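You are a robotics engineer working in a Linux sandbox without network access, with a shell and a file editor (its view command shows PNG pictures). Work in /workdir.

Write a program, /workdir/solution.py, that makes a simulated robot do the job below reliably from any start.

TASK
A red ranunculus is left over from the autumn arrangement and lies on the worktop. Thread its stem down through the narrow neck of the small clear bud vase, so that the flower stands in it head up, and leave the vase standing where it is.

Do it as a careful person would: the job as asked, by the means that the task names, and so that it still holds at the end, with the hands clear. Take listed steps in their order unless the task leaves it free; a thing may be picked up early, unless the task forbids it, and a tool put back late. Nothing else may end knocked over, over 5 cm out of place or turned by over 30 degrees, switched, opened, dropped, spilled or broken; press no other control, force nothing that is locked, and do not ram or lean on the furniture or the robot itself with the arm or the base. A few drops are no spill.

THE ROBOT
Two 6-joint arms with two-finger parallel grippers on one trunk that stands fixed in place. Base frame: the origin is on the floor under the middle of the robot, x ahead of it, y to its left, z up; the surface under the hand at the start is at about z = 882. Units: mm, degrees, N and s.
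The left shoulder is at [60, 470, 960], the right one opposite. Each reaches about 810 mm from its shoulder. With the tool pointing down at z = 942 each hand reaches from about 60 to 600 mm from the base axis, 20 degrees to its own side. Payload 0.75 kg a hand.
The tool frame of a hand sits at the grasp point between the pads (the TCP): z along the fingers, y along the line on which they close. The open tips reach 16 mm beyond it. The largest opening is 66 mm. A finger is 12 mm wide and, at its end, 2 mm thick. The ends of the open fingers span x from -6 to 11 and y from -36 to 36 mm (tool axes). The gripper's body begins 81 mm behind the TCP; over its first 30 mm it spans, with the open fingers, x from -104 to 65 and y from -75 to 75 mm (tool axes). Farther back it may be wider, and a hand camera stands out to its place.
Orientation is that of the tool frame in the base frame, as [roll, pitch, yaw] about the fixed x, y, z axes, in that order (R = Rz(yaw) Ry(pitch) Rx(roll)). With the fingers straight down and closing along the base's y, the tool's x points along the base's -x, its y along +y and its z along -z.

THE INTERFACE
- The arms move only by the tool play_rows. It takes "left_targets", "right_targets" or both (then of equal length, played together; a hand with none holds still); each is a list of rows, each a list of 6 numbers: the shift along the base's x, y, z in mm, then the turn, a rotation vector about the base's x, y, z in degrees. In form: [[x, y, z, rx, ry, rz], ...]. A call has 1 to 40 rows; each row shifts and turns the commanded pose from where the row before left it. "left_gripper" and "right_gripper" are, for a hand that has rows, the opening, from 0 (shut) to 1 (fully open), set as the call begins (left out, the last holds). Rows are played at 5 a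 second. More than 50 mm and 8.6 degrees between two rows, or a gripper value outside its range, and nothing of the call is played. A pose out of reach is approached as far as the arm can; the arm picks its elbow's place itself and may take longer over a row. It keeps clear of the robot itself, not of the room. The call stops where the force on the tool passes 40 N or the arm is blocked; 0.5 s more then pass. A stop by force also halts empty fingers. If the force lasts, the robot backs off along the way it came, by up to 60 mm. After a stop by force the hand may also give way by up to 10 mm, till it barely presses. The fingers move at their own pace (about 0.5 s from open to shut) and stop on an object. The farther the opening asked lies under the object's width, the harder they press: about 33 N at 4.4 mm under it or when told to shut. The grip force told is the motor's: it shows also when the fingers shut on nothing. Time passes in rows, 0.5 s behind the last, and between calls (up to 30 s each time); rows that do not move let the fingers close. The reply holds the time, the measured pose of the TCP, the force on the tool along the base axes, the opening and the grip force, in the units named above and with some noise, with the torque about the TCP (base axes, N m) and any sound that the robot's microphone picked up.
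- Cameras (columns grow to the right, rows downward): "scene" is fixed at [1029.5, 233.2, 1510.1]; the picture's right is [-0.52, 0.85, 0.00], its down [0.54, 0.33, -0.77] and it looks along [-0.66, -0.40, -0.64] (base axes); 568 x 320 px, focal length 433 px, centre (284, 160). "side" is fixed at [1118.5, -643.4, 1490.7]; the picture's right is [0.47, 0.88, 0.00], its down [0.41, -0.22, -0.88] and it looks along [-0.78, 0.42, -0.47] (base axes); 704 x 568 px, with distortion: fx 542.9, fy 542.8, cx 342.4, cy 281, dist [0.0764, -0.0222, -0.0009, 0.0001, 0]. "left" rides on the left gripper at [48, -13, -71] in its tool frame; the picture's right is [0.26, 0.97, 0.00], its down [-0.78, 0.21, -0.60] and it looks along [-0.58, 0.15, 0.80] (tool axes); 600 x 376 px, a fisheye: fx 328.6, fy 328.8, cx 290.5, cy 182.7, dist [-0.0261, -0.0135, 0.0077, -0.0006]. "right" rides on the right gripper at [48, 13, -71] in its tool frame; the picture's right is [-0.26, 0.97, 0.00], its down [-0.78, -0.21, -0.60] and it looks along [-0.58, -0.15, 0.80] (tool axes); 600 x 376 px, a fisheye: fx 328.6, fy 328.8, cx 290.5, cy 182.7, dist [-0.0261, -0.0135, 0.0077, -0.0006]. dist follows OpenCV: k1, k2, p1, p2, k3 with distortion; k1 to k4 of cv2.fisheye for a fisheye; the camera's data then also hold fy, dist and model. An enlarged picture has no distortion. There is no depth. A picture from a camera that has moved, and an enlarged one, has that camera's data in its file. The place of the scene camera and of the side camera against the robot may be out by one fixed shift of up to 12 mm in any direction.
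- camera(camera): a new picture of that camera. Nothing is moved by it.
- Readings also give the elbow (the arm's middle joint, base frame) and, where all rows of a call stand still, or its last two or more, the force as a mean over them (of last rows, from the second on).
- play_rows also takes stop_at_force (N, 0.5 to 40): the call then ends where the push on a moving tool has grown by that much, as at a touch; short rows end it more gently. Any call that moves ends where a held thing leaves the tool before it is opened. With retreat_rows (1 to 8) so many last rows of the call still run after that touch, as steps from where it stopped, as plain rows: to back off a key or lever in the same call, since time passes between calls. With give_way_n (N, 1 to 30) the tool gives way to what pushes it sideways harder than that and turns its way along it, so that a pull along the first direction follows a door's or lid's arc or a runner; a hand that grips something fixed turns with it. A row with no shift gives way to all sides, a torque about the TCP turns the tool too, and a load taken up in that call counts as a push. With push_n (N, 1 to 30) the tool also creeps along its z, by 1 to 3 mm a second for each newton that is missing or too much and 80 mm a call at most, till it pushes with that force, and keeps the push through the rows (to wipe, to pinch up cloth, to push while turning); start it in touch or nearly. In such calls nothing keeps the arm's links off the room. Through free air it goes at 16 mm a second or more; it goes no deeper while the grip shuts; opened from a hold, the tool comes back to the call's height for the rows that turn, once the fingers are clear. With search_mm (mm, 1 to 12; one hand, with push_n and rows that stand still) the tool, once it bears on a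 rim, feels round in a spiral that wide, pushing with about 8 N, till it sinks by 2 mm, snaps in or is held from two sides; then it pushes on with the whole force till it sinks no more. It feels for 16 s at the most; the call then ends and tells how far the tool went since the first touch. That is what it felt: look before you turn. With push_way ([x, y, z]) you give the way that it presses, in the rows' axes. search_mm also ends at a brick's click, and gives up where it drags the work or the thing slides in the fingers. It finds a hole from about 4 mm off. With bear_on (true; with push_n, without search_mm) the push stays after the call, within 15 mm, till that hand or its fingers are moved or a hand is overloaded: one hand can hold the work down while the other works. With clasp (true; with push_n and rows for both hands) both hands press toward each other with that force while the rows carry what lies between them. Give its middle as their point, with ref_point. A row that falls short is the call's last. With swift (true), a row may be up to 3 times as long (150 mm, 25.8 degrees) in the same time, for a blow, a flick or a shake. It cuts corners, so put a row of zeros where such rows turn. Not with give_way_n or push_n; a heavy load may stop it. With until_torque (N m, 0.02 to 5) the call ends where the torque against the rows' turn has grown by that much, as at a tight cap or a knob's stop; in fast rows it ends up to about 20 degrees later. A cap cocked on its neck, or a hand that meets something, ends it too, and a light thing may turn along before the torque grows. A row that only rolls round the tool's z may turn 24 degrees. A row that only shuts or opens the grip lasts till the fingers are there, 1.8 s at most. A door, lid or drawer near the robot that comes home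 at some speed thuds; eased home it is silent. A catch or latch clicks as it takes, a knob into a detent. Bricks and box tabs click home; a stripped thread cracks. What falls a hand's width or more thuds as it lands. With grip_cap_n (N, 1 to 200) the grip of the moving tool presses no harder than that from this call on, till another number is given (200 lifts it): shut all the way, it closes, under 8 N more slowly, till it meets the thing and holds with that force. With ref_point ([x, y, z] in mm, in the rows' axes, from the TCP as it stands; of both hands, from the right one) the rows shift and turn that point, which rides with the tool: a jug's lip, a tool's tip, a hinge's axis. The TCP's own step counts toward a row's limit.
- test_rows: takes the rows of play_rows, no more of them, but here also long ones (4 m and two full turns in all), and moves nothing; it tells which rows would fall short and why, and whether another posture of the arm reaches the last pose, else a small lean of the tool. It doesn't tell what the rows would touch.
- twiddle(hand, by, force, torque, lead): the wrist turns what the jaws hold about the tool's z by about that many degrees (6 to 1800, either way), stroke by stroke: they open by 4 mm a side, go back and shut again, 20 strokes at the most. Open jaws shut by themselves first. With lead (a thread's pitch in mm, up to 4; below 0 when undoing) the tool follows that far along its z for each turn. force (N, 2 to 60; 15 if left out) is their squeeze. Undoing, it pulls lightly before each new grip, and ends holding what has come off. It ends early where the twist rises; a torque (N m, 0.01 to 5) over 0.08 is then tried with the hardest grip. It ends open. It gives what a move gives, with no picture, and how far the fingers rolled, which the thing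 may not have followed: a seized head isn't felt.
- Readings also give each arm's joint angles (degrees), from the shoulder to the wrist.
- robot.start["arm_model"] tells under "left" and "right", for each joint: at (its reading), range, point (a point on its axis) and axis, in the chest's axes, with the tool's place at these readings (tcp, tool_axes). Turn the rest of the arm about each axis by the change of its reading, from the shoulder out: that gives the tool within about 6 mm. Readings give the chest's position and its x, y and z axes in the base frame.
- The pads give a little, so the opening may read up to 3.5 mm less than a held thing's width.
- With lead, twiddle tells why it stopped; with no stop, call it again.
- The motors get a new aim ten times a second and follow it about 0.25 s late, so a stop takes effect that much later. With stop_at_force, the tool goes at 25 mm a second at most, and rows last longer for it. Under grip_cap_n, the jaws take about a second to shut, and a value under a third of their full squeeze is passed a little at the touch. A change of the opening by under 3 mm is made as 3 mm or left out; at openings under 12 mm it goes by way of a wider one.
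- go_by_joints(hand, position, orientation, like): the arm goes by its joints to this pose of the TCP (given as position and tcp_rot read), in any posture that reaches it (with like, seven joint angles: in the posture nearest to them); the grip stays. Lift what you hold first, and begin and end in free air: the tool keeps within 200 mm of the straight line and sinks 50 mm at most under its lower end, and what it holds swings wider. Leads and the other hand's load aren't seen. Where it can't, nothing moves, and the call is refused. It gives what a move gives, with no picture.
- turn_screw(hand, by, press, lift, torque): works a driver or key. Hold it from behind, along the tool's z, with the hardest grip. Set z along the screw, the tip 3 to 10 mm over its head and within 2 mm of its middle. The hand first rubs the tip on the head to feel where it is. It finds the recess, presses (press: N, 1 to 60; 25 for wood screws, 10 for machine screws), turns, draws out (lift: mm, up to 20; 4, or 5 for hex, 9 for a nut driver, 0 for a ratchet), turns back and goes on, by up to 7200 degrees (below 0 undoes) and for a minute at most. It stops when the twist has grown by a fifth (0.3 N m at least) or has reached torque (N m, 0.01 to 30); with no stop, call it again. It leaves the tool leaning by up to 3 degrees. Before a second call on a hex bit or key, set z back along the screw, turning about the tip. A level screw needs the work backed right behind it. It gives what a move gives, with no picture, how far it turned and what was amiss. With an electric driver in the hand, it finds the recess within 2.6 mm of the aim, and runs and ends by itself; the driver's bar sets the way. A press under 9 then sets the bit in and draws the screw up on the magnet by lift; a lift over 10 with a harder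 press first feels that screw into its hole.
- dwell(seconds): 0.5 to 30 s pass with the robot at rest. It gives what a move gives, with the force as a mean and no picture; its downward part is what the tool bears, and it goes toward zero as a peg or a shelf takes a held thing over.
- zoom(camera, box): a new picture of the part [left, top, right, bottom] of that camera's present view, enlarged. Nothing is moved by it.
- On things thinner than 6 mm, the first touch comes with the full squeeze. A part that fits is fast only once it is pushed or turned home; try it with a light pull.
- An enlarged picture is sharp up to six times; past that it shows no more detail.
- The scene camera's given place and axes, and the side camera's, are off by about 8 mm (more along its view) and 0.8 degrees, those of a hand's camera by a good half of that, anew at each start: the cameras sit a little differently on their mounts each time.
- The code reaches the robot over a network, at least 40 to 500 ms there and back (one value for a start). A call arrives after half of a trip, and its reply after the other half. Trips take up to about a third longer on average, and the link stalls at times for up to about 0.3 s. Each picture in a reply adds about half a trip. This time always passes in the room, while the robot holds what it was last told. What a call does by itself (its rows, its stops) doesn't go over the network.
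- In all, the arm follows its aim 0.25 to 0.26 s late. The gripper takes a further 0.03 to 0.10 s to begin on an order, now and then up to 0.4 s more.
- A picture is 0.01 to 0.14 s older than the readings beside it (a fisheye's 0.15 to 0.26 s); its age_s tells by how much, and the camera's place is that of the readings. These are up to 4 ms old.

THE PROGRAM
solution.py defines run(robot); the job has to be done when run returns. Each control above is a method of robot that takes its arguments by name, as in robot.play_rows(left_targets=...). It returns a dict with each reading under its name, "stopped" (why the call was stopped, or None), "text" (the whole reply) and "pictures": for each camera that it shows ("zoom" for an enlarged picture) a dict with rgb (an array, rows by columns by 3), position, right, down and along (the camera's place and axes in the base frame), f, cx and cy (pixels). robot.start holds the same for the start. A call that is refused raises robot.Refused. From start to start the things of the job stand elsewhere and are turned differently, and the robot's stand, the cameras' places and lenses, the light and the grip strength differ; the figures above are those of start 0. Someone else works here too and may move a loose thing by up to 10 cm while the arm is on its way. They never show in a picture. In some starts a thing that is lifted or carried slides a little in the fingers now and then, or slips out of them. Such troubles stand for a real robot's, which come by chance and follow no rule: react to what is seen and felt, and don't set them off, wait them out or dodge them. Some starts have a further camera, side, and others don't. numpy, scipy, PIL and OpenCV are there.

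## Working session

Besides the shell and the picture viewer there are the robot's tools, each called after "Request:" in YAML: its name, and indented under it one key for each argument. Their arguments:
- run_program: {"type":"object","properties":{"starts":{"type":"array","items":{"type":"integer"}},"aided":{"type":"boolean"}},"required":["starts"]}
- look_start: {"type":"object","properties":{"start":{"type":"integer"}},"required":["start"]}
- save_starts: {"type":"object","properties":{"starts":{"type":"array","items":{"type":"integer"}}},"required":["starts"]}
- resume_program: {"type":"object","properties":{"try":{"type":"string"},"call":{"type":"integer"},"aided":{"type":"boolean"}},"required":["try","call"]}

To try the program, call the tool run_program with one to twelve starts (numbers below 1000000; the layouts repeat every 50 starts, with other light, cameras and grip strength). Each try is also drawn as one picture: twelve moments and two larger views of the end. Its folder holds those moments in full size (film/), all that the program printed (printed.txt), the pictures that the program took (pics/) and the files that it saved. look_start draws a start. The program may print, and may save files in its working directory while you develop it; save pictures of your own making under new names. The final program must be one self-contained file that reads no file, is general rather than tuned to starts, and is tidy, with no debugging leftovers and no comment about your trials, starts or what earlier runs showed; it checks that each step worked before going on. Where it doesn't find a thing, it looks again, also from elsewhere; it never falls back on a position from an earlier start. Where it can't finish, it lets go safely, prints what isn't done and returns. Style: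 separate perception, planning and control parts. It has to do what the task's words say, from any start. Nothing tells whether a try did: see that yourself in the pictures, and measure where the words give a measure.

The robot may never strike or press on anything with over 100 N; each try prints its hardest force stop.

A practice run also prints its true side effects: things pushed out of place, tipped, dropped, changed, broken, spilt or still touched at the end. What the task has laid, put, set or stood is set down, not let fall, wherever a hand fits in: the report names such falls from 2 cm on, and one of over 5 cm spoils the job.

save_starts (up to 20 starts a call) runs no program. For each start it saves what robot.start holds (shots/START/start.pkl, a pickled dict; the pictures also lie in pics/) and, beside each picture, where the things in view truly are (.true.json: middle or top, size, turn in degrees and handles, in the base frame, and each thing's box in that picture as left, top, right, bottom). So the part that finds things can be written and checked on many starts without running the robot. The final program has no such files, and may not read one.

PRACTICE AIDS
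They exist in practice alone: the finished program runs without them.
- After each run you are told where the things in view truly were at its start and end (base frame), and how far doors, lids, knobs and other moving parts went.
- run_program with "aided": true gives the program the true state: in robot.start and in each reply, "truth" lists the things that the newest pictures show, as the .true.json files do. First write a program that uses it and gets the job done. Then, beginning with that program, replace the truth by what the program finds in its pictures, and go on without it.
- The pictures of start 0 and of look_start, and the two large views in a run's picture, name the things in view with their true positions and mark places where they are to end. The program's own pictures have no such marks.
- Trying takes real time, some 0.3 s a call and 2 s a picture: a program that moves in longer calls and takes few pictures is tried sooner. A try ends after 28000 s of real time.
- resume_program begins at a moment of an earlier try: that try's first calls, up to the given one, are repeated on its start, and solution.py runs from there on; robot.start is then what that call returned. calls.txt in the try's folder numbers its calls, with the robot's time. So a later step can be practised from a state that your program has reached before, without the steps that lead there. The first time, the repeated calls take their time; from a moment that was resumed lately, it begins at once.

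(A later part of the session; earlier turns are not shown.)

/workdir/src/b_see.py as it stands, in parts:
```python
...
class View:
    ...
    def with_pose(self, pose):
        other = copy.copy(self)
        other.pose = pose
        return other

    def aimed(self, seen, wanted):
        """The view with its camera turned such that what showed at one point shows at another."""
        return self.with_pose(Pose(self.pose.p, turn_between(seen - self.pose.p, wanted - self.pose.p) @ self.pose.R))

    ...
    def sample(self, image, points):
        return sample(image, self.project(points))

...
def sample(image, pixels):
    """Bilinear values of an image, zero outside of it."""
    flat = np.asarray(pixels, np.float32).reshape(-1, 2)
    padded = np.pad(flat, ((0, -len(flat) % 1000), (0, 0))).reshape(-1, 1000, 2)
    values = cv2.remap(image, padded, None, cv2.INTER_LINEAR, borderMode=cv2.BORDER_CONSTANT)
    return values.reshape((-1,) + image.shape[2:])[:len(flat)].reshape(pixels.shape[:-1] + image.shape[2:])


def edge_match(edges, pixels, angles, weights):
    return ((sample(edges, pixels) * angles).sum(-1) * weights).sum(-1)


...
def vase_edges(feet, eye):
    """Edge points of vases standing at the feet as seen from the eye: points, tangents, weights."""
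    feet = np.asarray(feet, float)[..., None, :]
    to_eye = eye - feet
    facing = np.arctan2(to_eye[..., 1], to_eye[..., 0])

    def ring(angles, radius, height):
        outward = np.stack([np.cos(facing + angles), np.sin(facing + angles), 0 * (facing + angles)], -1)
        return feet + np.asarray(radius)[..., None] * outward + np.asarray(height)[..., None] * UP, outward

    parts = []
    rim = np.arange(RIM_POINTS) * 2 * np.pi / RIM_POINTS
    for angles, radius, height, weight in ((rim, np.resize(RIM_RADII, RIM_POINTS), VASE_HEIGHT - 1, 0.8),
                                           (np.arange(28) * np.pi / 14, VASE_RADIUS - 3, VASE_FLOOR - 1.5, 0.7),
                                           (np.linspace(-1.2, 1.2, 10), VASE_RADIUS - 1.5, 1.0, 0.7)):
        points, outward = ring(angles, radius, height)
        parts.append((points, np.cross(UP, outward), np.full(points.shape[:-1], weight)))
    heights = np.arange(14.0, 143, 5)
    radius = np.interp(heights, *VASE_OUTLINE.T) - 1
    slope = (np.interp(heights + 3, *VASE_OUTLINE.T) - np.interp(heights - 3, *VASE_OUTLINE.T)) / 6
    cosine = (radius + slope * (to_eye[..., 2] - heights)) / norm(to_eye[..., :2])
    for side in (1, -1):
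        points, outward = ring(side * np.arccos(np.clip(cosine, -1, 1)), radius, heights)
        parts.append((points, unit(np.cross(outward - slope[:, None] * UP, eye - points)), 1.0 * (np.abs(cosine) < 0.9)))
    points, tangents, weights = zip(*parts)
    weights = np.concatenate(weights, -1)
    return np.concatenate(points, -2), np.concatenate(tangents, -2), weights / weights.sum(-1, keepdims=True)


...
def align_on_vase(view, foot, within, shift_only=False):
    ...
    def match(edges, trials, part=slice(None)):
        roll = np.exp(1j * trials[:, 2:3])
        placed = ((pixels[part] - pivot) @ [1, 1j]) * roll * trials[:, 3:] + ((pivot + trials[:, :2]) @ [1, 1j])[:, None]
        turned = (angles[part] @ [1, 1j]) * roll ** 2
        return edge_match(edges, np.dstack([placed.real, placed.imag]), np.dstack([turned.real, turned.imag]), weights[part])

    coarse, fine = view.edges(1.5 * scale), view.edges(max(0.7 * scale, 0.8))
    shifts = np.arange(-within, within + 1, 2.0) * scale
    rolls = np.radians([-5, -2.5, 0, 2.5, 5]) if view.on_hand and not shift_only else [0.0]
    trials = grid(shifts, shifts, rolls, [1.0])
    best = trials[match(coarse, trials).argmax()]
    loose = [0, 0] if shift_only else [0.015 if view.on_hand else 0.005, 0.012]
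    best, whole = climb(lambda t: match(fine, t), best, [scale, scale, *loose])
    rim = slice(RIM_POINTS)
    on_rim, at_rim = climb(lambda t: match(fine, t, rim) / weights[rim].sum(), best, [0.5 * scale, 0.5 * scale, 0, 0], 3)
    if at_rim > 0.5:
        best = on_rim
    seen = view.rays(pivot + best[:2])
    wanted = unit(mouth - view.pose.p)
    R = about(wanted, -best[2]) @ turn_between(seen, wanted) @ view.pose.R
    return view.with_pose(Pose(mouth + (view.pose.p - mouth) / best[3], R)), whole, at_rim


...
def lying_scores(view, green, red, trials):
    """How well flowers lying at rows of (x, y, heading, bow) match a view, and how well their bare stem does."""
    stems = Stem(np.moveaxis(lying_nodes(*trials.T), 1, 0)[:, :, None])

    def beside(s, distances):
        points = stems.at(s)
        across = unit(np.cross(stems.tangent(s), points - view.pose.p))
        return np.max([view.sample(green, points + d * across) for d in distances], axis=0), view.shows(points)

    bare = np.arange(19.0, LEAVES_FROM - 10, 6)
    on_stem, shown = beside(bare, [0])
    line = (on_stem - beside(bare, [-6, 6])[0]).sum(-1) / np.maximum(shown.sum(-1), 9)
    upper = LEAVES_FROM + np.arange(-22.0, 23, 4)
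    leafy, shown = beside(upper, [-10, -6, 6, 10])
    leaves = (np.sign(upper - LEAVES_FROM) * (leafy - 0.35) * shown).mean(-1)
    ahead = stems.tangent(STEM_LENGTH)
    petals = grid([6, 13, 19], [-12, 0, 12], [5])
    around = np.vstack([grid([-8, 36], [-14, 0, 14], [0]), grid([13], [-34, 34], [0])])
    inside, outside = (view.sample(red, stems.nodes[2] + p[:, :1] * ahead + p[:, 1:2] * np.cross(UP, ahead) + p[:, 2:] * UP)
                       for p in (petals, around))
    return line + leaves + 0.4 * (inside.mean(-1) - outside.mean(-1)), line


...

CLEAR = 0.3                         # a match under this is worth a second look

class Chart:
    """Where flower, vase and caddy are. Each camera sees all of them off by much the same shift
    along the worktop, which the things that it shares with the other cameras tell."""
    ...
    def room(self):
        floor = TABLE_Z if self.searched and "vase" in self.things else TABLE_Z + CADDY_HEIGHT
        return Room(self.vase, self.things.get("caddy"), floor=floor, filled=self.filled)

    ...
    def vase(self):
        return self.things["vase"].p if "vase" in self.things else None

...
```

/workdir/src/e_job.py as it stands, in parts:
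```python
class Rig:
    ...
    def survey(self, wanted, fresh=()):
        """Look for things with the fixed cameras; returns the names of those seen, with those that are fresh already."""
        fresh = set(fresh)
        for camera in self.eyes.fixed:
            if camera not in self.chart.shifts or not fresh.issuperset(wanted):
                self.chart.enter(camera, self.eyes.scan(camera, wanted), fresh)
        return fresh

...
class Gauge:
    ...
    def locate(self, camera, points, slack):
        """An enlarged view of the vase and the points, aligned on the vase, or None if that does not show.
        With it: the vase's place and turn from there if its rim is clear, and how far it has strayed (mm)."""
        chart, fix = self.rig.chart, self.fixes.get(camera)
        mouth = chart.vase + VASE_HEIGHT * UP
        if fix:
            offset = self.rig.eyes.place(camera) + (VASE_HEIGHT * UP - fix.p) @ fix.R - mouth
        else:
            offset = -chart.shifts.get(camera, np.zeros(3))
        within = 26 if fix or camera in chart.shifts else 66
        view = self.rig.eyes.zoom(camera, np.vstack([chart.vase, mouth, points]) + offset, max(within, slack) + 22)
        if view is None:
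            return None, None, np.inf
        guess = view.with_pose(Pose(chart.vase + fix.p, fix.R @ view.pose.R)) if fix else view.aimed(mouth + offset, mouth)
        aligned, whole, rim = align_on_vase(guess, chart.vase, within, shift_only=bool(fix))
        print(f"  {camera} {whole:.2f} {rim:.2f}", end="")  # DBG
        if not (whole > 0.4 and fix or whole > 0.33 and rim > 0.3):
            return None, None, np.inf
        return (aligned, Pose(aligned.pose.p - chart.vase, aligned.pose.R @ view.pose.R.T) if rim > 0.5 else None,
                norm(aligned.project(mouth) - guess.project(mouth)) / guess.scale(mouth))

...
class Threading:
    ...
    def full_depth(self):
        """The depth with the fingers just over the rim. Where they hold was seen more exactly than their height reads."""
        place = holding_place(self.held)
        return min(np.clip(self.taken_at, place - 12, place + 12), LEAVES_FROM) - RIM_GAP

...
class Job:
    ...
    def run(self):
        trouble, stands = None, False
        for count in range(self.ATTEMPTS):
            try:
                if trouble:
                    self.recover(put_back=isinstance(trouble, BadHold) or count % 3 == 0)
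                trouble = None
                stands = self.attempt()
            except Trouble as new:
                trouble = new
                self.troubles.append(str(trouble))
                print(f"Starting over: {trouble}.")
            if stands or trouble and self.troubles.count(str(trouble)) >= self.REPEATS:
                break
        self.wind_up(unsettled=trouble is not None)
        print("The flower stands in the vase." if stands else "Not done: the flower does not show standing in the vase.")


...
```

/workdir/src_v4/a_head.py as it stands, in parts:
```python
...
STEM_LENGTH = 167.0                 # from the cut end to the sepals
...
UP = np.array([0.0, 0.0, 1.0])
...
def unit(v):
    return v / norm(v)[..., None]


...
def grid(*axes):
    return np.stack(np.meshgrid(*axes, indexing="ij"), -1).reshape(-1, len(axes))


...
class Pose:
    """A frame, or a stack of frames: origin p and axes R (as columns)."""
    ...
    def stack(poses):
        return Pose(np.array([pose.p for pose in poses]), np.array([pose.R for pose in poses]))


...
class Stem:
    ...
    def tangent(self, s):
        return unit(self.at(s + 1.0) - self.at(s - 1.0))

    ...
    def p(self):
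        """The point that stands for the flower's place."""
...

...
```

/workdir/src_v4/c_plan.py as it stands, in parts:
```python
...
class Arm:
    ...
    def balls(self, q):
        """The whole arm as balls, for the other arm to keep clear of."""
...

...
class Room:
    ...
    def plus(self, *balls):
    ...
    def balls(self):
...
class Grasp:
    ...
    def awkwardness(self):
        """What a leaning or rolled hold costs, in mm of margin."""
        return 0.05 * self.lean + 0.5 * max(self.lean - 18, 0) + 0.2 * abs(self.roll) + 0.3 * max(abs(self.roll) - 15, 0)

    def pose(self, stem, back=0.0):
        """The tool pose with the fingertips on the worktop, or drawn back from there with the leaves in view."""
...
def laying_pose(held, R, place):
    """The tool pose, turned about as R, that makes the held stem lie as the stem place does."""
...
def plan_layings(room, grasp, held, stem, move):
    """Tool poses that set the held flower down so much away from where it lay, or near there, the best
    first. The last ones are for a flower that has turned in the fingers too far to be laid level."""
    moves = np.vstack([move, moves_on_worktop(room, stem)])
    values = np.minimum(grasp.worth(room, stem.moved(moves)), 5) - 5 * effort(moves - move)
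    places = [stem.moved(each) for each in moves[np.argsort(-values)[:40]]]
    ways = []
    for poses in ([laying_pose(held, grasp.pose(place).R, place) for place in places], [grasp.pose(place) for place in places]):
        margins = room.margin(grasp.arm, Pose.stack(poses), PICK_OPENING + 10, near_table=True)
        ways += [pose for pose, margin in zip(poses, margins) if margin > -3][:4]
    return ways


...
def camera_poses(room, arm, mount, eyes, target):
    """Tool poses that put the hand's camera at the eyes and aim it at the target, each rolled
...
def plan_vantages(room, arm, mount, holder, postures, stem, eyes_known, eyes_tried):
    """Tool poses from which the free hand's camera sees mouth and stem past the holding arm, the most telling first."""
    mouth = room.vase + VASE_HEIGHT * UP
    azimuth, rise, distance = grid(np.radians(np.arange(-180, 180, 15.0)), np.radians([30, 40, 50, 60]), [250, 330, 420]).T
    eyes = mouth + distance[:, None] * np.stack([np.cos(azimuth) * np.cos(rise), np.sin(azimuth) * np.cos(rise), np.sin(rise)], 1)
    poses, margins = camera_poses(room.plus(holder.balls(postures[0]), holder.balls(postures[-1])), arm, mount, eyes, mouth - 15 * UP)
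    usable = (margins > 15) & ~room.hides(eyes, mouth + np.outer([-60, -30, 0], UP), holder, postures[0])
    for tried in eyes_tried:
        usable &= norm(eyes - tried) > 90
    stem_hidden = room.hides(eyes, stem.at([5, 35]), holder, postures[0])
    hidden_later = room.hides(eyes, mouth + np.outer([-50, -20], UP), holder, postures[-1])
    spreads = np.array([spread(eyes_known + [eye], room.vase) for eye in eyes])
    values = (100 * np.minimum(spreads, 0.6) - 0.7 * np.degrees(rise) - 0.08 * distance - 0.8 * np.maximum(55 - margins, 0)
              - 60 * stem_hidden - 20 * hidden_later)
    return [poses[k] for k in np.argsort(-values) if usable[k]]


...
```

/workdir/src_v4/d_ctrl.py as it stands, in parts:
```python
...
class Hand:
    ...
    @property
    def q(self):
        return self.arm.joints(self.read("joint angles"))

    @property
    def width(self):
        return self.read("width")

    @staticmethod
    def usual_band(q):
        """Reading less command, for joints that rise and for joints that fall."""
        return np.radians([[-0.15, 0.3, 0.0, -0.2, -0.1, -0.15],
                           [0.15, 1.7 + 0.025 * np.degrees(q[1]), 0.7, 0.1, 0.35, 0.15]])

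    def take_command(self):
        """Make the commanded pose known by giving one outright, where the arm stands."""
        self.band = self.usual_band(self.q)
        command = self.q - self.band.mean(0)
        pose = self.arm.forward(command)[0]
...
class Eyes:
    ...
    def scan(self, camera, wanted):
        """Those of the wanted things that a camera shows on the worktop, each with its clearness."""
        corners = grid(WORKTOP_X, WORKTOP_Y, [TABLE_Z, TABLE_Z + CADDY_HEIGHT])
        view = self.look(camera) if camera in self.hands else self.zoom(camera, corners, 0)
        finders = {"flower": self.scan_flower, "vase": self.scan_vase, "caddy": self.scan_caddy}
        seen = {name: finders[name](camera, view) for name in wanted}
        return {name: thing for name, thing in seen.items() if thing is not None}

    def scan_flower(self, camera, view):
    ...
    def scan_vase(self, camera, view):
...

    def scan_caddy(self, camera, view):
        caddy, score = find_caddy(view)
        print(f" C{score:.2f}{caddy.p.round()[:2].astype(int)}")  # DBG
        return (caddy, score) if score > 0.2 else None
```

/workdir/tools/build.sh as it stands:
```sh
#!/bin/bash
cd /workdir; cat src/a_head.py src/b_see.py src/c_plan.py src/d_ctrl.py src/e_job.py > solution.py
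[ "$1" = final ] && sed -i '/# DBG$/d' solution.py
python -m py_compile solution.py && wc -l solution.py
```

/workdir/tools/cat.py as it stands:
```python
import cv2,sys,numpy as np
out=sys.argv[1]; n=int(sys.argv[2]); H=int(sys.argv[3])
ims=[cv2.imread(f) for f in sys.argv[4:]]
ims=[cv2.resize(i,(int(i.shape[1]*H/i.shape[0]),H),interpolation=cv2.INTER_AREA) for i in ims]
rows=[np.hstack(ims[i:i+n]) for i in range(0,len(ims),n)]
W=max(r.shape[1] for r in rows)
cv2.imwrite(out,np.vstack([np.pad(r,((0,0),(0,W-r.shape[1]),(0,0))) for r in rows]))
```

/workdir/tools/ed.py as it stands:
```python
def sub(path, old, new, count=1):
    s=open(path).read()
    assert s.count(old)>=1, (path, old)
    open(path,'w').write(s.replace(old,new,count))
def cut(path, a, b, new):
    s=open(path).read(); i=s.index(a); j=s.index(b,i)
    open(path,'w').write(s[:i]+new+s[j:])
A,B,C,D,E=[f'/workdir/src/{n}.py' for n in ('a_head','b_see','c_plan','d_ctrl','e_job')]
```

```bash
cd /workdir; ls runs/037_start204; cat > /tmp/e2.py <<'EOF'
import sys; sys.path.insert(0,'tools')
from ed import *
sub(B,'''        parts.append((points, unit(np.cross(outward - slope[:, None] * UP, eye - points)), 1.0 * (np.abs(cosine) < 0.9)))
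''','''        tangents = unit(np.cross(outward - slope[:, None] * UP, eye - points))
        parts.append((points, tangents, 1.0 * (np.abs(cosine) < 0.9)))
''')
sub(B,'''        placed = ((pixels[part] - pivot) @ [1, 1j]) * roll * trials[:, 3:] + ((pivot + trials[:, :2]) @ [1, 1j])[:, None]
        turned = (angles[part] @ [1, 1j]) * roll ** 2
        return edge_match(edges, np.dstack([placed.real, placed.imag]), np.dstack([turned.real, turned.imag]), weights[part])
''','''        centre = ((pivot + trials[:, :2]) @ [1, 1j])[:, None]
        placed = ((pixels[part] - pivot) @ [1, 1j]) * roll * trials[:, 3:] + centre
        turned = (angles[part] @ [1, 1j]) * roll ** 2
        return edge_match(edges, *(np.dstack([z.real, z.imag]) for z in (placed, turned)), weights[part])
''')
sub(B,'''best, [0.5 * scale, 0.5 * scale, 0, 0], 3)''','''best, [scale / 2, scale / 2, 0, 0], 3)''')
sub(B,'''    ahead = stems.tangent(STEM_LENGTH)
    petals = grid([6, 13, 19], [-12, 0, 12], [5])
    around = np.vstack([grid([-8, 36], [-14, 0, 14], [0]), grid([13], [-34, 34], [0])])
    inside, outside = (view.sample(red, stems.nodes[2] + p[:, :1] * ahead + p[:, 1:2] * np.cross(UP, ahead) + p[:, 2:] * UP)
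''','''    ahead = stems.tangent(STEM_LENGTH)
    aside = np.cross(UP, ahead)
    petals = grid([6, 13, 19], [-12, 0, 12], [5])
    around = np.vstack([grid([-8, 36], [-14, 0, 14], [0]), grid([13], [-34, 34], [0])])
    inside, outside = (view.sample(red, stems.nodes[2] + p[:, :1] * ahead + p[:, 1:2] * aside + p[:, 2:] * UP)
''')
sub(B,'''CLEAR = 0.3                         # a match under this is worth a second look

class''','''CLEAR = 0.3                         # a match under this is worth a second look


class''')
sub(C,'''        return 0.05 * self.lean + 0.5 * max(self.lean - 18, 0) + 0.2 * abs(self.roll) + 0.3 * max(abs(self.roll) - 15, 0)
''','''        lean, roll = self.lean, abs(self.roll)
        return 0.05 * lean + 0.5 * max(lean - 18, 0) + 0.2 * roll + 0.3 * max(roll - 15, 0)
''')
sub(C,'''    ways = []
    for poses in ([laying_pose(held, grasp.pose(place).R, place) for place in places], [grasp.pose(place) for place in places]):
''','''    as_taken = [grasp.pose(place) for place in places]
    level = [laying_pose(held, pose.R, place) for pose, place in zip(as_taken, places)]
    ways = []
    for poses in (level, as_taken):
''')
sub(C,'''    azimuth, rise, distance = grid(np.radians(np.arange(-180, 180, 15.0)), np.radians([30, 40, 50, 60]), [250, 330, 420]).T
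    eyes = mouth + distance[:, None] * np.stack([np.cos(azimuth) * np.cos(rise), np.sin(azimuth) * np.cos(rise), np.sin(rise)], 1)
    poses, margins = camera_poses(room.plus(holder.balls(postures[0]), holder.balls(postures[-1])), arm, mount, eyes, mouth - 15 * UP)
''','''    azimuth, rise, distance = grid(np.radians(np.arange(-180, 180, 15.0)), np.radians([30, 40, 50, 60]),
                                   [250, 330, 420]).T
    outward = np.stack([np.cos(azimuth) * np.cos(rise), np.sin(azimuth) * np.cos(rise), np.sin(rise)], 1)
    eyes = mouth + distance[:, None] * outward
    beside_holder = room.plus(holder.balls(postures[0]), holder.balls(postures[-1]))
    poses, margins = camera_poses(beside_holder, arm, mount, eyes, mouth - 15 * UP)
''')
sub(C,'''    values = (100 * np.minimum(spreads, 0.6) - 0.7 * np.degrees(rise) - 0.08 * distance - 0.8 * np.maximum(55 - margins, 0)
              - 60 * stem_hidden - 20 * hidden_later)
''','''    values = (100 * np.minimum(spreads, 0.6) - 0.7 * np.degrees(rise) - 0.08 * distance
              - 0.8 * np.maximum(55 - margins, 0) - 60 * stem_hidden - 20 * hidden_later)
''')
sub(E,'''"""Look for things with the fixed cameras; returns the names of those seen, with those that are fresh already."""''','''"""Look for things with the fixed cameras; returns the names of those seen and those fresh already."""''')
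sub(E,'''        guess = view.with_pose(Pose(chart.vase + fix.p, fix.R @ view.pose.R)) if fix else view.aimed(mouth + offset, mouth)
''','''        if fix:
            guess = view.with_pose(Pose(chart.vase + fix.p, fix.R @ view.pose.R))
        else:
            guess = view.aimed(mouth + offset, mouth)
''')
sub(E,'''"""The depth with the fingers just over the rim. Where they hold was seen more exactly than their height reads."""''','''"""The depth with the fingers just over the rim; their place on the stem is surer than their height."""''')
sub(E,'''        print("The flower stands in the vase." if stands else "Not done: the flower does not show standing in the vase.")
''','''        print("The flower stands in the vase." if stands else "Not done: the flower is not seen standing in the vase.")
''')
sub(D,'''        finders = {"flower": self.scan_flower, "vase": self.scan_vase, "caddy": self.scan_caddy}
        seen = {name: finders[name](camera, view) for name in wanted}
''','''        finders = {"flower": lambda: self.scan_flower(camera, view), "vase": lambda: self.scan_vase(camera, view),
                   "caddy": lambda: self.scan_caddy(view)}
        seen = {name: finders[name]() for name in wanted}
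''')
sub(D,'''    def scan_caddy(self, camera, view):
''','''    @staticmethod
    def scan_caddy(view):
''')
EOF
python /tmp/e2.py; tools/build.sh final; python tools/unused.py; grep -il "fall\|fell" runs/03[0-3]*/*.txt | head
```

```text
calls.txt
film
film.png
log.txt
pics
printed.txt
solution.py
1903 solution.py
max line 120 over120 0
```

Request:
run_program:
  starts: [303,350,316,333,312,322,327,338,309,314,336,329]

```text
start 303: the program ran to its end; ended at 309 s after 155 calls; force stops 0; side effects: none; picture: runs/038_start303/film.png
truly, at the start (base frame, mm): ranunculus middle [510.0, -81.0, 893.0], turned 115.0 degrees; bud vase top [626.0, 68.0, 892.0], turned 168.0 degrees; food waste caddy handle middle [436.0, 250.0, 1033.0], turned to -94.0 degrees (shut -94.0, open 94.0); food waste caddy lid middle [531.0, 250.0, 1075.0], turned to -0.0 degrees (shut 0.0, open 108.0); food waste caddy middle [530.0, 250.0, 974.0], turned 90.0 degrees; bud vase middle [626.0, 68.0, 955.0], turned 168.0 degrees
truly, at the end (base frame, mm): ranunculus middle [627.0, 61.0, 999.0], turned 4.0 degrees; bud vase top [626.0, 68.0, 892.0], turned 168.0 degrees; food waste caddy handle middle [436.0, 250.0, 1033.0], turned to -94.0 degrees (shut -94.0, open 94.0); food waste caddy lid middle [531.0, 250.0, 1075.0], turned to -0.0 degrees (shut 0.0, open 108.0); food waste caddy middle [530.0, 250.0, 974.0], turned 90.0 degrees
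truly, parts that move: food waste caddy handle turns from -94 (shut) to 94 (open) degrees: -94 at the start, -94 to -94 on the way, -94 at the end; food waste caddy lid turns from 0 (shut) to 108 (open) degrees: -0 at the start, -0 to -0 on the way, -0 at the end; leaf mist bottle trigger turns from 0 (shut) to 20 (open) degrees: -0 at the start, -0 to -0 on the way, -0 at the end; hob plus key slides from 0 (shut) to 2 (open) mm: -0 at the start, -0 to -0 on the way, -0 at the end
Starting over: the vase cannot be reached with this hold.
The flower stands in the vase.

start 350: the program ran to its end; ended at 94 s after 65 calls; force stops 0; side effects: none; picture: runs/038_start350/film.png
truly, at the start (base frame, mm): ranunculus middle [510.0, -31.0, 893.0], turned 115.0 degrees; bud vase top [601.0, 129.0, 892.0], turned -36.0 degrees; food waste caddy handle middle [436.0, 300.0, 1033.0], turned to -94.0 degrees (shut -94.0, open 94.0); food waste caddy lid middle [531.0, 300.0, 1075.0], turned to -0.0 degrees (shut 0.0, open 108.0); food waste caddy middle [530.0, 300.0, 974.0], turned 90.0 degrees; bud vase middle [601.0, 129.0, 955.0], turned -36.0 degrees
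truly, at the end (base frame, mm): ranunculus middle [606.0, 124.0, 998.0], turned 45.0 degrees; bud vase top [601.0, 129.0, 892.0], turned -36.0 degrees; food waste caddy handle middle [436.0, 300.0, 1033.0], turned to -94.0 degrees (shut -94.0, open 94.0); food waste caddy lid middle [531.0, 300.0, 1075.0], turned to -0.0 degrees (shut 0.0, open 108.0); food waste caddy middle [530.0, 300.0, 974.0], turned 90.0 degrees
truly, parts that move: food waste caddy handle turns from -94 (shut) to 94 (open) degrees: -94 at the start, -94 to -94 on the way, -94 at the end; food waste caddy lid turns from 0 (shut) to 108 (open) degrees: -0 at the start, -0 to -0 on the way, -0 at the end; leaf mist bottle trigger turns from 0 (shut) to 20 (open) degrees: -0 at the start, -0 to -0 on the way, -0 at the end
The flower stands in the vase.

start 316: the program ran to its end; ended at 197 s after 115 calls; force stops 0; side effects: none; picture: runs/038_start316/film.png
truly, at the start (base frame, mm): ranunculus middle [510.0, -31.0, 893.0], turned 115.0 degrees; bud vase top [573.0, 116.0, 892.0], turned 93.0 degrees; food waste caddy handle middle [436.0, 300.0, 1033.0], turned to -94.0 degrees (shut -94.0, open 94.0); food waste caddy lid middle [531.0, 300.0, 1075.0], turned to -0.0 degrees (shut 0.0, open 108.0); food waste caddy middle [530.0, 300.0, 974.0], turned 90.0 degrees; bud vase middle [573.0, 116.0, 955.0], turned 93.0 degrees
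truly, at the end (base frame, mm): ranunculus middle [570.0, 110.0, 998.0], turned -24.0 degrees; bud vase top [574.0, 116.0, 892.0], turned 94.0 degrees; food waste caddy handle middle [436.0, 300.0, 1033.0], turned to -94.0 degrees (shut -94.0, open 94.0); food waste caddy lid middle [531.0, 300.0, 1075.0], turned to -0.0 degrees (shut 0.0, open 108.0); food waste caddy middle [530.0, 300.0, 974.0], turned 90.0 degrees
truly, parts that move: food waste caddy handle turns from -94 (shut) to 94 (open) degrees: -94 at the start, -94 to -94 on the way, -94 at the end; food waste caddy lid turns from 0 (shut) to 108 (open) degrees: -0 at the start, -0 to -0 on the way, -0 at the end; leaf mist bottle trigger turns from 0 (shut) to 20 (open) degrees: -0 at the start, -0 to -0 on the way, -0 at the end
Starting over: the flower is harder to reach than it seemed.
The flower stands in the vase.

start 333: the program ran to its end; ended at 182 s after 105 calls; force stops 0; side effects: none; picture: runs/038_start333/film.png
truly, at the start (base frame, mm): ranunculus middle [510.0, -81.0, 893.0], turned 115.0 degrees; bud vase top [593.0, 67.0, 892.0], turned -66.0 degrees; food waste caddy handle middle [436.0, 250.0, 1033.0], turned to -94.0 degrees (shut -94.0, open 94.0); food waste caddy lid middle [531.0, 250.0, 1075.0], turned to -0.0 degrees (shut 0.0, open 108.0); food waste caddy middle [530.0, 250.0, 974.0], turned 90.0 degrees; bud vase middle [593.0, 67.0, 955.0], turned -66.0 degrees
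truly, at the end (base frame, mm): ranunculus middle [593.0, 60.0, 998.0], turned 8.0 degrees; bud vase top [593.0, 67.0, 892.0], turned -66.0 degrees; food waste caddy handle middle [436.0, 250.0, 1033.0], turned to -94.0 degrees (shut -94.0, open 94.0); food waste caddy lid middle [531.0, 250.0, 1075.0], turned to -0.0 degrees (shut 0.0, open 108.0); food waste caddy middle [530.0, 250.0, 974.0], turned 90.0 degrees
truly, parts that move: food waste caddy handle turns from -94 (shut) to 94 (open) degrees: -94 at the start, -94 to -94 on the way, -94 at the end; food waste caddy lid turns from 0 (shut) to 108 (open) degrees: -0 at the start, -0 to -0 on the way, -0 at the end; leaf mist bottle trigger turns from 0 (shut) to 20 (open) degrees: -0 at the start, -0 to -0 on the way, -0 at the end
The flower stands in the vase.

start 312: the program ran to its end; ended at 140 s after 90 calls; force stops 0; side effects: none; picture: runs/038_start312/film.png
truly, at the start (base frame, mm): ranunculus middle [460.0, -81.0, 893.0], turned 115.0 degrees; bud vase top [344.0, 77.0, 892.0], turned -104.0 degrees; bud vase middle [344.0, 77.0, 955.0], turned -104.0 degrees; food waste caddy handle middle [386.0, 250.0, 1033.0], turned to -94.0 degrees (shut -94.0, open 94.0); food waste caddy lid middle [481.0, 250.0, 1075.0], turned to -0.0 degrees (shut 0.0, open 108.0); food waste caddy middle [480.0, 250.0, 974.0], turned 90.0 degrees
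truly, at the end (base frame, mm): ranunculus middle [347.0, 70.0, 998.0], turned 31.0 degrees; bud vase top [344.0, 77.0, 892.0], turned -104.0 degrees; food waste caddy handle middle [386.0, 250.0, 1033.0], turned to -94.0 degrees (shut -94.0, open 94.0); food waste caddy lid middle [481.0, 250.0, 1075.0], turned to -0.0 degrees (shut 0.0, open 108.0); food waste caddy middle [480.0, 250.0, 974.0], turned 90.0 degrees
truly, parts that move: food waste caddy handle turns from -94 (shut) to 94 (open) degrees: -94 at the start, -94 to -94 on the way, -94 at the end; food waste caddy lid turns from 0 (shut) to 108 (open) degrees: -0 at the start, -0 to -0 on the way, -0 at the end; leaf mist bottle trigger turns from 0 (shut) to 20 (open) degrees: -0 at the start, -0 to -0 on the way, -0 at the end
The flower stands in the vase.

start 322: the program ran to its end; ended at 110 s after 70 calls; force stops 0; side effects: none; picture: runs/038_start322/film.png
truly, at the start (base frame, mm): ranunculus middle [460.0, -81.0, 893.0], turned 115.0 degrees; bud vase top [483.0, 85.0, 892.0], turned -76.0 degrees; food waste caddy handle middle [386.0, 250.0, 1033.0], turned to -94.0 degrees (shut -94.0, open 94.0); food waste caddy lid middle [481.0, 250.0, 1075.0], turned to -0.0 degrees (shut 0.0, open 108.0); food waste caddy middle [480.0, 250.0, 974.0], turned 90.0 degrees; bud vase middle [483.0, 85.0, 955.0], turned -76.0 degrees
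truly, at the end (base frame, mm): ranunculus middle [486.0, 77.0, 999.0], turned 20.0 degrees; bud vase top [483.0, 85.0, 892.0], turned -77.0 degrees; food waste caddy handle middle [386.0, 250.0, 1033.0], turned to -94.0 degrees (shut -94.0, open 94.0); food waste caddy lid middle [481.0, 250.0, 1075.0], turned to -0.0 degrees (shut 0.0, open 108.0); food waste caddy middle [480.0, 250.0, 974.0], turned 90.0 degrees
truly, parts that move: food waste caddy handle turns from -94 (shut) to 94 (open) degrees: -94 at the start, -94 to -94 on the way, -94 at the end; food waste caddy lid turns from 0 (shut) to 108 (open) degrees: -0 at the start, -0 to -0 on the way, -0 at the end; leaf mist bottle trigger turns from 0 (shut) to 20 (open) degrees: -0 at the start, -0 to -0 on the way, -0 at the end
The flower stands in the vase.

start 327: the program ran to its end; ended at 114 s after 72 calls; force stops 0; side effects: none; picture: runs/038_start327/film.png
truly, at the start (base frame, mm): ranunculus middle [460.0, -31.0, 893.0], turned 115.0 degrees; bud vase top [497.0, 133.0, 892.0], turned -107.0 degrees; food waste caddy handle middle [386.0, 300.0, 1033.0], turned to -94.0 degrees (shut -94.0, open 94.0); food waste caddy lid middle [481.0, 300.0, 1075.0], turned to -0.0 degrees (shut 0.0, open 108.0); food waste caddy middle [480.0, 300.0, 974.0], turned 90.0 degrees; bud vase middle [497.0, 133.0, 955.0], turned -107.0 degrees; woody acacia branch middle [764.0, -725.0, 890.0], turned -5.0 degrees
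truly, at the end (base frame, mm): ranunculus middle [498.0, 125.0, 998.0], turned -13.0 degrees; bud vase top [497.0, 133.0, 892.0], turned -107.0 degrees; food waste caddy handle middle [386.0, 300.0, 1033.0], turned to -94.0 degrees (shut -94.0, open 94.0); food waste caddy lid middle [481.0, 300.0, 1075.0], turned to -0.0 degrees (shut 0.0, open 108.0); food waste caddy middle [480.0, 300.0, 974.0], turned 90.0 degrees
truly, parts that move: food waste caddy handle turns from -94 (shut) to 94 (open) degrees: -94 at the start, -94 to -94 on the way, -94 at the end; food waste caddy lid turns from 0 (shut) to 108 (open) degrees: -0 at the start, -0 to -0 on the way, -0 at the end; leaf mist bottle trigger turns from 0 (shut) to 20 (open) degrees: -0 at the start, -0 to -0 on the way, -0 at the end
The flower stands in the vase.

start 338: the program ran to its end; ended at 122 s after 88 calls; force stops 0; side effects: none; picture: runs/038_start338/film.png
truly, at the start (base frame, mm): ranunculus middle [460.0, 19.0, 893.0], turned 115.0 degrees; bud vase top [363.0, 158.0, 892.0], turned -177.0 degrees; food waste caddy handle middle [386.0, 350.0, 1033.0], turned to -94.0 degrees (shut -94.0, open 94.0); food waste caddy lid middle [481.0, 350.0, 1075.0], turned to -0.0 degrees (shut 0.0, open 108.0); bud vase middle [363.0, 158.0, 955.0], turned -177.0 degrees; food waste caddy middle [480.0, 350.0, 974.0], turned 90.0 degrees; woody acacia branch middle [765.0, -675.0, 890.0], turned -5.0 degrees
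truly, at the end (base frame, mm): ranunculus middle [371.0, 159.0, 999.0], turned 90.0 degrees; bud vase top [363.0, 158.0, 892.0], turned -177.0 degrees; food waste caddy handle middle [386.0, 350.0, 1033.0], turned to -94.0 degrees (shut -94.0, open 94.0); food waste caddy lid middle [481.0, 350.0, 1075.0], turned to -0.0 degrees (shut 0.0, open 108.0); food waste caddy middle [480.0, 350.0, 974.0], turned 90.0 degrees; bud vase middle [363.0, 158.0, 955.0], turned -177.0 degrees
truly, parts that move: food waste caddy handle turns from -94 (shut) to 94 (open) degrees: -94 at the start, -94 to -94 on the way, -94 at the end; food waste caddy lid turns from 0 (shut) to 108 (open) degrees: -0 at the start, -0 to -0 on the way, -0 at the end
The flower stands in the vase.

start 309: the program ran to its end; ended at 122 s after 79 calls; force stops 0; side effects: none; picture: runs/038_start309/film.png
truly, at the start (base frame, mm): ranunculus middle [460.0, 19.0, 893.0], turned 115.0 degrees; bud vase top [354.0, 182.0, 892.0], turned 73.0 degrees; food waste caddy handle middle [386.0, 350.0, 1033.0], turned to -94.0 degrees (shut -94.0, open 94.0); food waste caddy lid middle [481.0, 350.0, 1075.0], turned to -0.0 degrees (shut 0.0, open 108.0); food waste caddy middle [480.0, 350.0, 974.0], turned 90.0 degrees; bud vase middle [354.0, 182.0, 955.0], turned 73.0 degrees; woody acacia branch middle [765.0, -675.0, 890.0], turned -5.0 degrees
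truly, at the end (base frame, mm): ranunculus middle [352.0, 175.0, 998.0], turned -12.0 degrees; bud vase top [354.0, 182.0, 892.0], turned 73.0 degrees; food waste caddy handle middle [386.0, 350.0, 1033.0], turned to -94.0 degrees (shut -94.0, open 94.0); food waste caddy lid middle [481.0, 350.0, 1075.0], turned to -0.0 degrees (shut 0.0, open 108.0); food waste caddy middle [480.0, 350.0, 974.0], turned 90.0 degrees; bud vase middle [354.0, 182.0, 955.0], turned 73.0 degrees
truly, parts that move: food waste caddy handle turns from -94 (shut) to 94 (open) degrees: -94 at the start, -94 to -94 on the way, -94 at the end; food waste caddy lid turns from 0 (shut) to 108 (open) degrees: -0 at the start, -0 to -0 on the way, -0 at the end; leaf mist bottle trigger turns from 0 (shut) to 20 (open) degrees: -0 at the start, -0 to -0 on the way, -0 at the end
The flower stands in the vase.

start 314: the program ran to its end; ended at 562 s after 336 calls; force stops 0; side effects: stem on the floor; stem was dropped, not set down; picture: runs/038_start314/film.png
truly, at the start (base frame, mm): ranunculus middle [510.0, -81.0, 893.0], turned 115.0 degrees; bud vase top [507.0, 71.0, 892.0], turned -40.0 degrees; food waste caddy handle middle [436.0, 250.0, 1033.0], turned to -94.0 degrees (shut -94.0, open 94.0); bud vase middle [507.0, 71.0, 955.0], turned -40.0 degrees; food waste caddy lid middle [531.0, 250.0, 1075.0], turned to -0.0 degrees (shut 0.0, open 108.0); food waste caddy middle [530.0, 250.0, 974.0], turned 90.0 degrees
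truly, at the end (base frame, mm): ranunculus middle [316.0, 45.0, 12.0], turned 155.0 degrees; bud vase top [507.0, 71.0, 892.0], turned -40.0 degrees; food waste caddy handle middle [436.0, 250.0, 1033.0], turned to -94.0 degrees (shut -94.0, open 94.0); food waste caddy lid middle [531.0, 250.0, 1075.0], turned to -0.0 degrees (shut 0.0, open 108.0); food waste caddy middle [530.0, 250.0, 974.0], turned 90.0 degrees
truly, parts that move: food waste caddy handle turns from -94 (shut) to 94 (open) degrees: -94 at the start, -94 to -94 on the way, -94 at the end; food waste caddy lid turns from 0 (shut) to 108 (open) degrees: -0 at the start, -0 to -0 on the way, -0 at the end; leaf mist bottle trigger turns from 0 (shut) to 20 (open) degrees: -0 at the start, -0 to -0 on the way, -0 at the end
Starting over: the cameras do not show stem and vase well enough.
Starting over: the cameras do not show stem and vase well enough.
Starting over: the cameras do not show stem and vase well enough.
Starting over: found no flower on the worktop.
Starting over: found no flower on the worktop.
Starting over: found no flower on the worktop.
Starting over: found no flower on the worktop.
Starting over: found no flower on the worktop.
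Not done: the flower is not seen standing in the vase.

start 336: the program ran to its end; ended at 128 s after 81 calls; force stops 0; side effects: none; picture: runs/038_start336/film.png
truly, at the start (base frame, mm): ranunculus middle [460.0, 19.0, 893.0], turned 115.0 degrees; bud vase top [511.0, 194.0, 892.0], turned 0.0 degrees; food waste caddy handle middle [386.0, 350.0, 1033.0], turned to -94.0 degrees (shut -94.0, open 94.0); food waste caddy lid middle [481.0, 350.0, 1075.0], turned to -0.0 degrees (shut 0.0, open 108.0); food waste caddy middle [480.0, 350.0, 974.0], turned 90.0 degrees; bud vase middle [511.0, 194.0, 955.0], turned 0.0 degrees
truly, at the end (base frame, mm): ranunculus middle [505.0, 191.0, 998.0], turned -59.0 degrees; bud vase top [511.0, 194.0, 892.0], turned -1.0 degrees; food waste caddy handle middle [386.0, 350.0, 1033.0], turned to -94.0 degrees (shut -94.0, open 94.0); food waste caddy lid middle [481.0, 350.0, 1075.0], turned to -0.0 degrees (shut 0.0, open 108.0); food waste caddy middle [480.0, 350.0, 974.0], turned 90.0 degrees
truly, parts that move: food waste caddy handle turns from -94 (shut) to 94 (open) degrees: -94 at the start, -94 to -94 on the way, -94 at the end; food waste caddy lid turns from 0 (shut) to 108 (open) degrees: -0 at the start, -0 to -0 on the way, -0 at the end; leaf mist bottle trigger turns from 0 (shut) to 20 (open) degrees: -0 at the start, -0 to -0 on the way, -0 at the end
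The flower stands in the vase.

start 329: the program ran to its end; ended at 154 s after 91 calls; force stops 0; side effects: none; picture: runs/038_start329/film.png
truly, at the start (base frame, mm): ranunculus middle [460.0, -81.0, 893.0], turned 115.0 degrees; bud vase top [573.0, 63.0, 892.0], turned 163.0 degrees; food waste caddy handle middle [386.0, 250.0, 1033.0], turned to -94.0 degrees (shut -94.0, open 94.0); food waste caddy lid middle [481.0, 250.0, 1075.0], turned to -0.0 degrees (shut 0.0, open 108.0); food waste caddy middle [480.0, 250.0, 974.0], turned 90.0 degrees; bud vase middle [573.0, 63.0, 955.0], turned 163.0 degrees
truly, at the end (base frame, mm): ranunculus middle [580.0, 67.0, 998.0], turned 105.0 degrees; bud vase top [573.0, 63.0, 892.0], turned 163.0 degrees; food waste caddy handle middle [386.0, 250.0, 1033.0], turned to -94.0 degrees (shut -94.0, open 94.0); food waste caddy lid middle [481.0, 250.0, 1075.0], turned to -0.0 degrees (shut 0.0, open 108.0); food waste caddy middle [480.0, 250.0, 974.0], turned 90.0 degrees
truly, parts that move: food waste caddy handle turns from -94 (shut) to 94 (open) degrees: -94 at the start, -94 to -94 on the way, -94 at the end; food waste caddy lid turns from 0 (shut) to 108 (open) degrees: -0 at the start, -0 to -0 on the way, -0 at the end; leaf mist bottle trigger turns from 0 (shut) to 20 (open) degrees: -0 at the start, -0 to -0 on the way, -0 at the end
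The flower stands in the vase.
```

View /workdir/runs/038_start314/film.png

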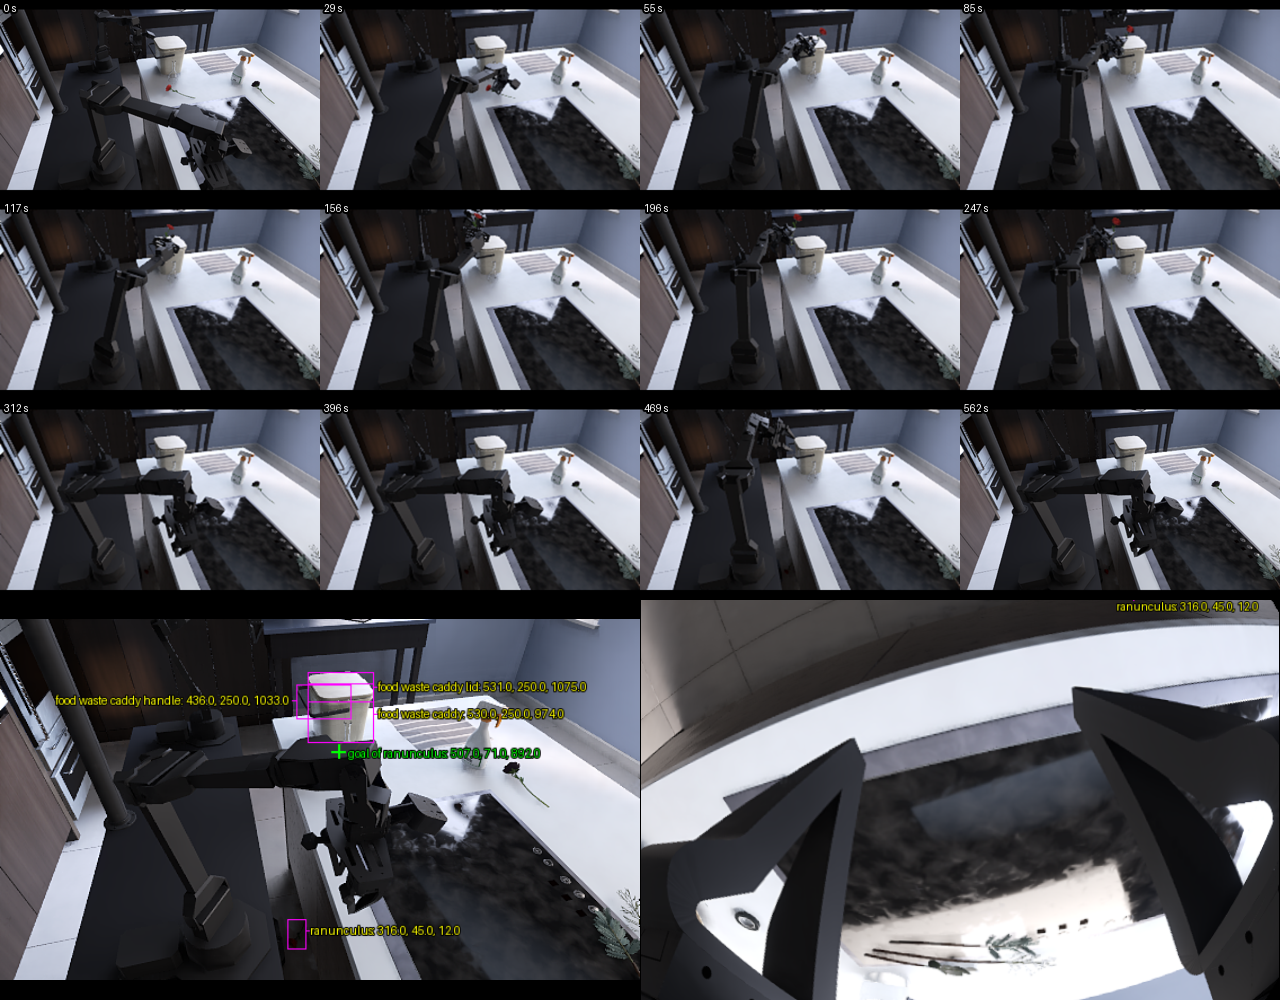

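```bash
cd /workdir; head -150 runs/038_start314/calls.txt | cut -c1-170; ls runs/038_start314/pics | head -150 | grep png | tr '\n' ' '
```

```text
1 0.9 s go_by_joints
2 2.7 s play_rows
3 3.7 s go_by_joints
4 7.9 s play_rows
5 8.0 s zoom
6 9.3 s zoom
7 10.2 s zoom
8 10.4 s zoom
9 10.6 s zoom
10 12.2 s play_rows
11 17.6 s play_rows
12 17.7 s zoom
13 19.1 s camera
14 22.2 s play_rows
15 22.3 s camera
16 23.7 s play_rows
17 25.7 s play_rows
18 26.9 s play_rows
19 28.0 s play_rows
20 29.2 s play_rows
21 30.6 s play_rows
22 31.6 s play_rows
23 32.8 s play_rows
24 34.0 s play_rows
25 34.1 s camera
26 37.1 s play_rows
27 39.2 s play_rows
28 39.3 s camera
29 39.5 s zoom
30 49.4 s play_rows
31 55.4 s play_rows
32 55.6 s camera
33 55.7 s zoom
34 56.9 s zoom
35 57.1 s zoom
36 59.0 s play_rows
37 62.8 s play_rows
38 62.9 s zoom
39 63.0 s zoom
40 64.5 s play_rows
41 69.3 s play_rows
42 69.4 s zoom
43 71.1 s play_rows
44 79.6 s play_rows
45 79.7 s zoom
46 81.3 s play_rows
47 83.8 s play_rows
48 83.9 s zoom
49 84.4 s zoom
50 84.5 s zoom
51 84.7 s zoom
52 85.1 s camera
53 86.6 s play_rows
54 91.3 s play_rows
55 91.4 s camera
56 91.5 s zoom
57 101.3 s play_rows
58 109.9 s play_rows
59 113.7 s play_rows
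60 113.8 s camera
61 114.0 s zoom
62 115.2 s zoom
63 115.4 s zoom
64 116.8 s play_rows
65 125.6 s play_rows
66 127.2 s play_rows
67 127.3 s zoom
68 130.2 s play_rows
69 133.2 s play_rows
70 134.2 s play_rows
71 134.3 s zoom
72 134.5 s zoom
73 134.6 s zoom
74 136.2 s play_rows
75 147.5 s play_rows
76 155.8 s play_rows
77 156.0 s zoom
78 157.8 s play_rows
79 160.5 s play_rows
80 160.6 s zoom
81 162.3 s play_rows
82 165.1 s play_rows
83 165.2 s zoom
84 165.7 s zoom
85 165.9 s zoom
86 166.0 s zoom
87 166.5 s camera
88 173.1 s play_rows
89 173.2 s camera
90 173.3 s zoom
91 183.3 s play_rows
92 192.0 s play_rows
93 196.4 s play_rows
94 196.5 s camera
95 196.6 s zoom
96 197.7 s zoom
97 198.0 s zoom
98 199.4 s play_rows
99 203.3 s play_rows
100 203.3 s zoom
101 205.1 s play_rows
102 207.0 s play_rows
103 207.0 s zoom
104 208.8 s play_rows
105 211.9 s play_rows
106 212.0 s zoom
107 212.5 s zoom
108 212.7 s zoom
109 212.9 s zoom
110 215.5 s play_rows
111 216.7 s play_rows
112 217.8 s play_rows
113 219.2 s play_rows
114 219.3 s zoom
115 219.6 s zoom
116 219.7 s zoom
117 221.2 s play_rows
118 230.0 s play_rows
119 230.1 s zoom
120 231.8 s play_rows
121 234.4 s play_rows
122 234.5 s zoom
123 236.2 s play_rows
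124 238.3 s play_rows
125 238.4 s zoom
126 238.8 s zoom
127 239.0 s zoom
128 239.2 s zoom
129 239.7 s camera
130 241.1 s play_rows
131 246.9 s play_rows
132 256.0 s play_rows
133 263.2 s play_rows
134 264.8 s play_rows
135 265.9 s play_rows
136 267.2 s play_rows
137 268.4 s play_rows
138 269.6 s play_rows
139 270.8 s play_rows
140 272.0 s play_rows
141 272.9 s play_rows
142 275.2 s play_rows
143 277.8 s play_rows
144 284.1 s play_rows
145 284.2 s zoom
146 285.4 s zoom
147 286.2 s zoom
148 286.4 s zoom
149 286.5 s zoom
150 288.9 s play_rows
000_left.png 000_right.png 000_scene.png 000_side.png 006_zoom.png 007_zoom.png 008_zoom.png 009_zoom.png 010_zoom.png 014_zoom.png 015_right.png 017_right.png 029_right.png 033_right.png 034_zoom.png 039_right.png 040_zoom.png 041_zoom.png 042_zoom.png 046_zoom.png 047_zoom.png 051_zoom.png 055_zoom.png 058_zoom.png 059_zoom.png 060_zoom.png 061_zoom.png 063_right.png 067_right.png 068_zoom.png 074_right.png 075_zoom.png 076_zoom.png 077_zoom.png 083_zoom.png 088_zoom.png 089_zoom.png 090_zoom.png 096_zoom.png 099_zoom.png 103_zoom.png 104_zoom.png 105_zoom.png 106_zoom.png 107_right.png 109_right.png 110_zoom.png 116_right.png 117_zoom.png 118_zoom.png 119_zoom.png 122_zoom.png 126_zoom.png 129_zoom.png 130_zoom.png 131_zoom.png 132_zoom.png 138_zoom.png 139_zoom.png 140_zoom.png 143_zoom.png 147_zoom.png 150_zoom.png 151_zoom.png 152_zoom.png 153_zoom.png 154_right.png 173_zoom.png 174_zoom.png 175_zoom.png 176_zoom.png 177_zoom.png 181_zoom.png 182_zoom.png 183_zoom.png 
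```

```bash
cd /workdir; tools/build.sh; python tools/cat.py view/a.png 4 330 runs/038_start314/pics/{006,007,008,009,010,014,034,040,041,042,046,047}_zoom.png
```

```text
1930 solution.py
```

Request:
run_program:
  starts: [314]

```text
start 314: the program ran to its end; ended at 110 s after 64 calls; force stops 0; side effects: none; picture: runs/039_start314/film.png
truly, at the start (base frame, mm): ranunculus middle [510.0, -81.0, 893.0], turned 115.0 degrees; bud vase top [507.0, 71.0, 892.0], turned -40.0 degrees; food waste caddy handle middle [436.0, 250.0, 1033.0], turned to -94.0 degrees (shut -94.0, open 94.0); bud vase middle [507.0, 71.0, 955.0], turned -40.0 degrees; food waste caddy lid middle [531.0, 250.0, 1075.0], turned to -0.0 degrees (shut 0.0, open 108.0); food waste caddy middle [530.0, 250.0, 974.0], turned 90.0 degrees
truly, at the end (base frame, mm): ranunculus middle [514.0, 69.0, 998.0], turned 79.0 degrees; bud vase top [507.0, 71.0, 892.0], turned -40.0 degrees; food waste caddy handle middle [436.0, 250.0, 1033.0], turned to -94.0 degrees (shut -94.0, open 94.0); food waste caddy lid middle [531.0, 250.0, 1075.0], turned to -0.0 degrees (shut 0.0, open 108.0); food waste caddy middle [530.0, 250.0, 974.0], turned 90.0 degrees
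truly, parts that move: food waste caddy handle turns from -94 (shut) to 94 (open) degrees: -94 at the start, -94 to -94 on the way, -94 at the end; food waste caddy lid turns from 0 (shut) to 108 (open) degrees: -0 at the start, -0 to -0 on the way, -0 at the end; leaf mist bottle trigger turns from 0 (shut) to 20 (open) degrees: -0 at the start, -0 to -0 on the way, -0 at the end
['plan right 0 -15 None', 'The flower stands in the vase.']
```

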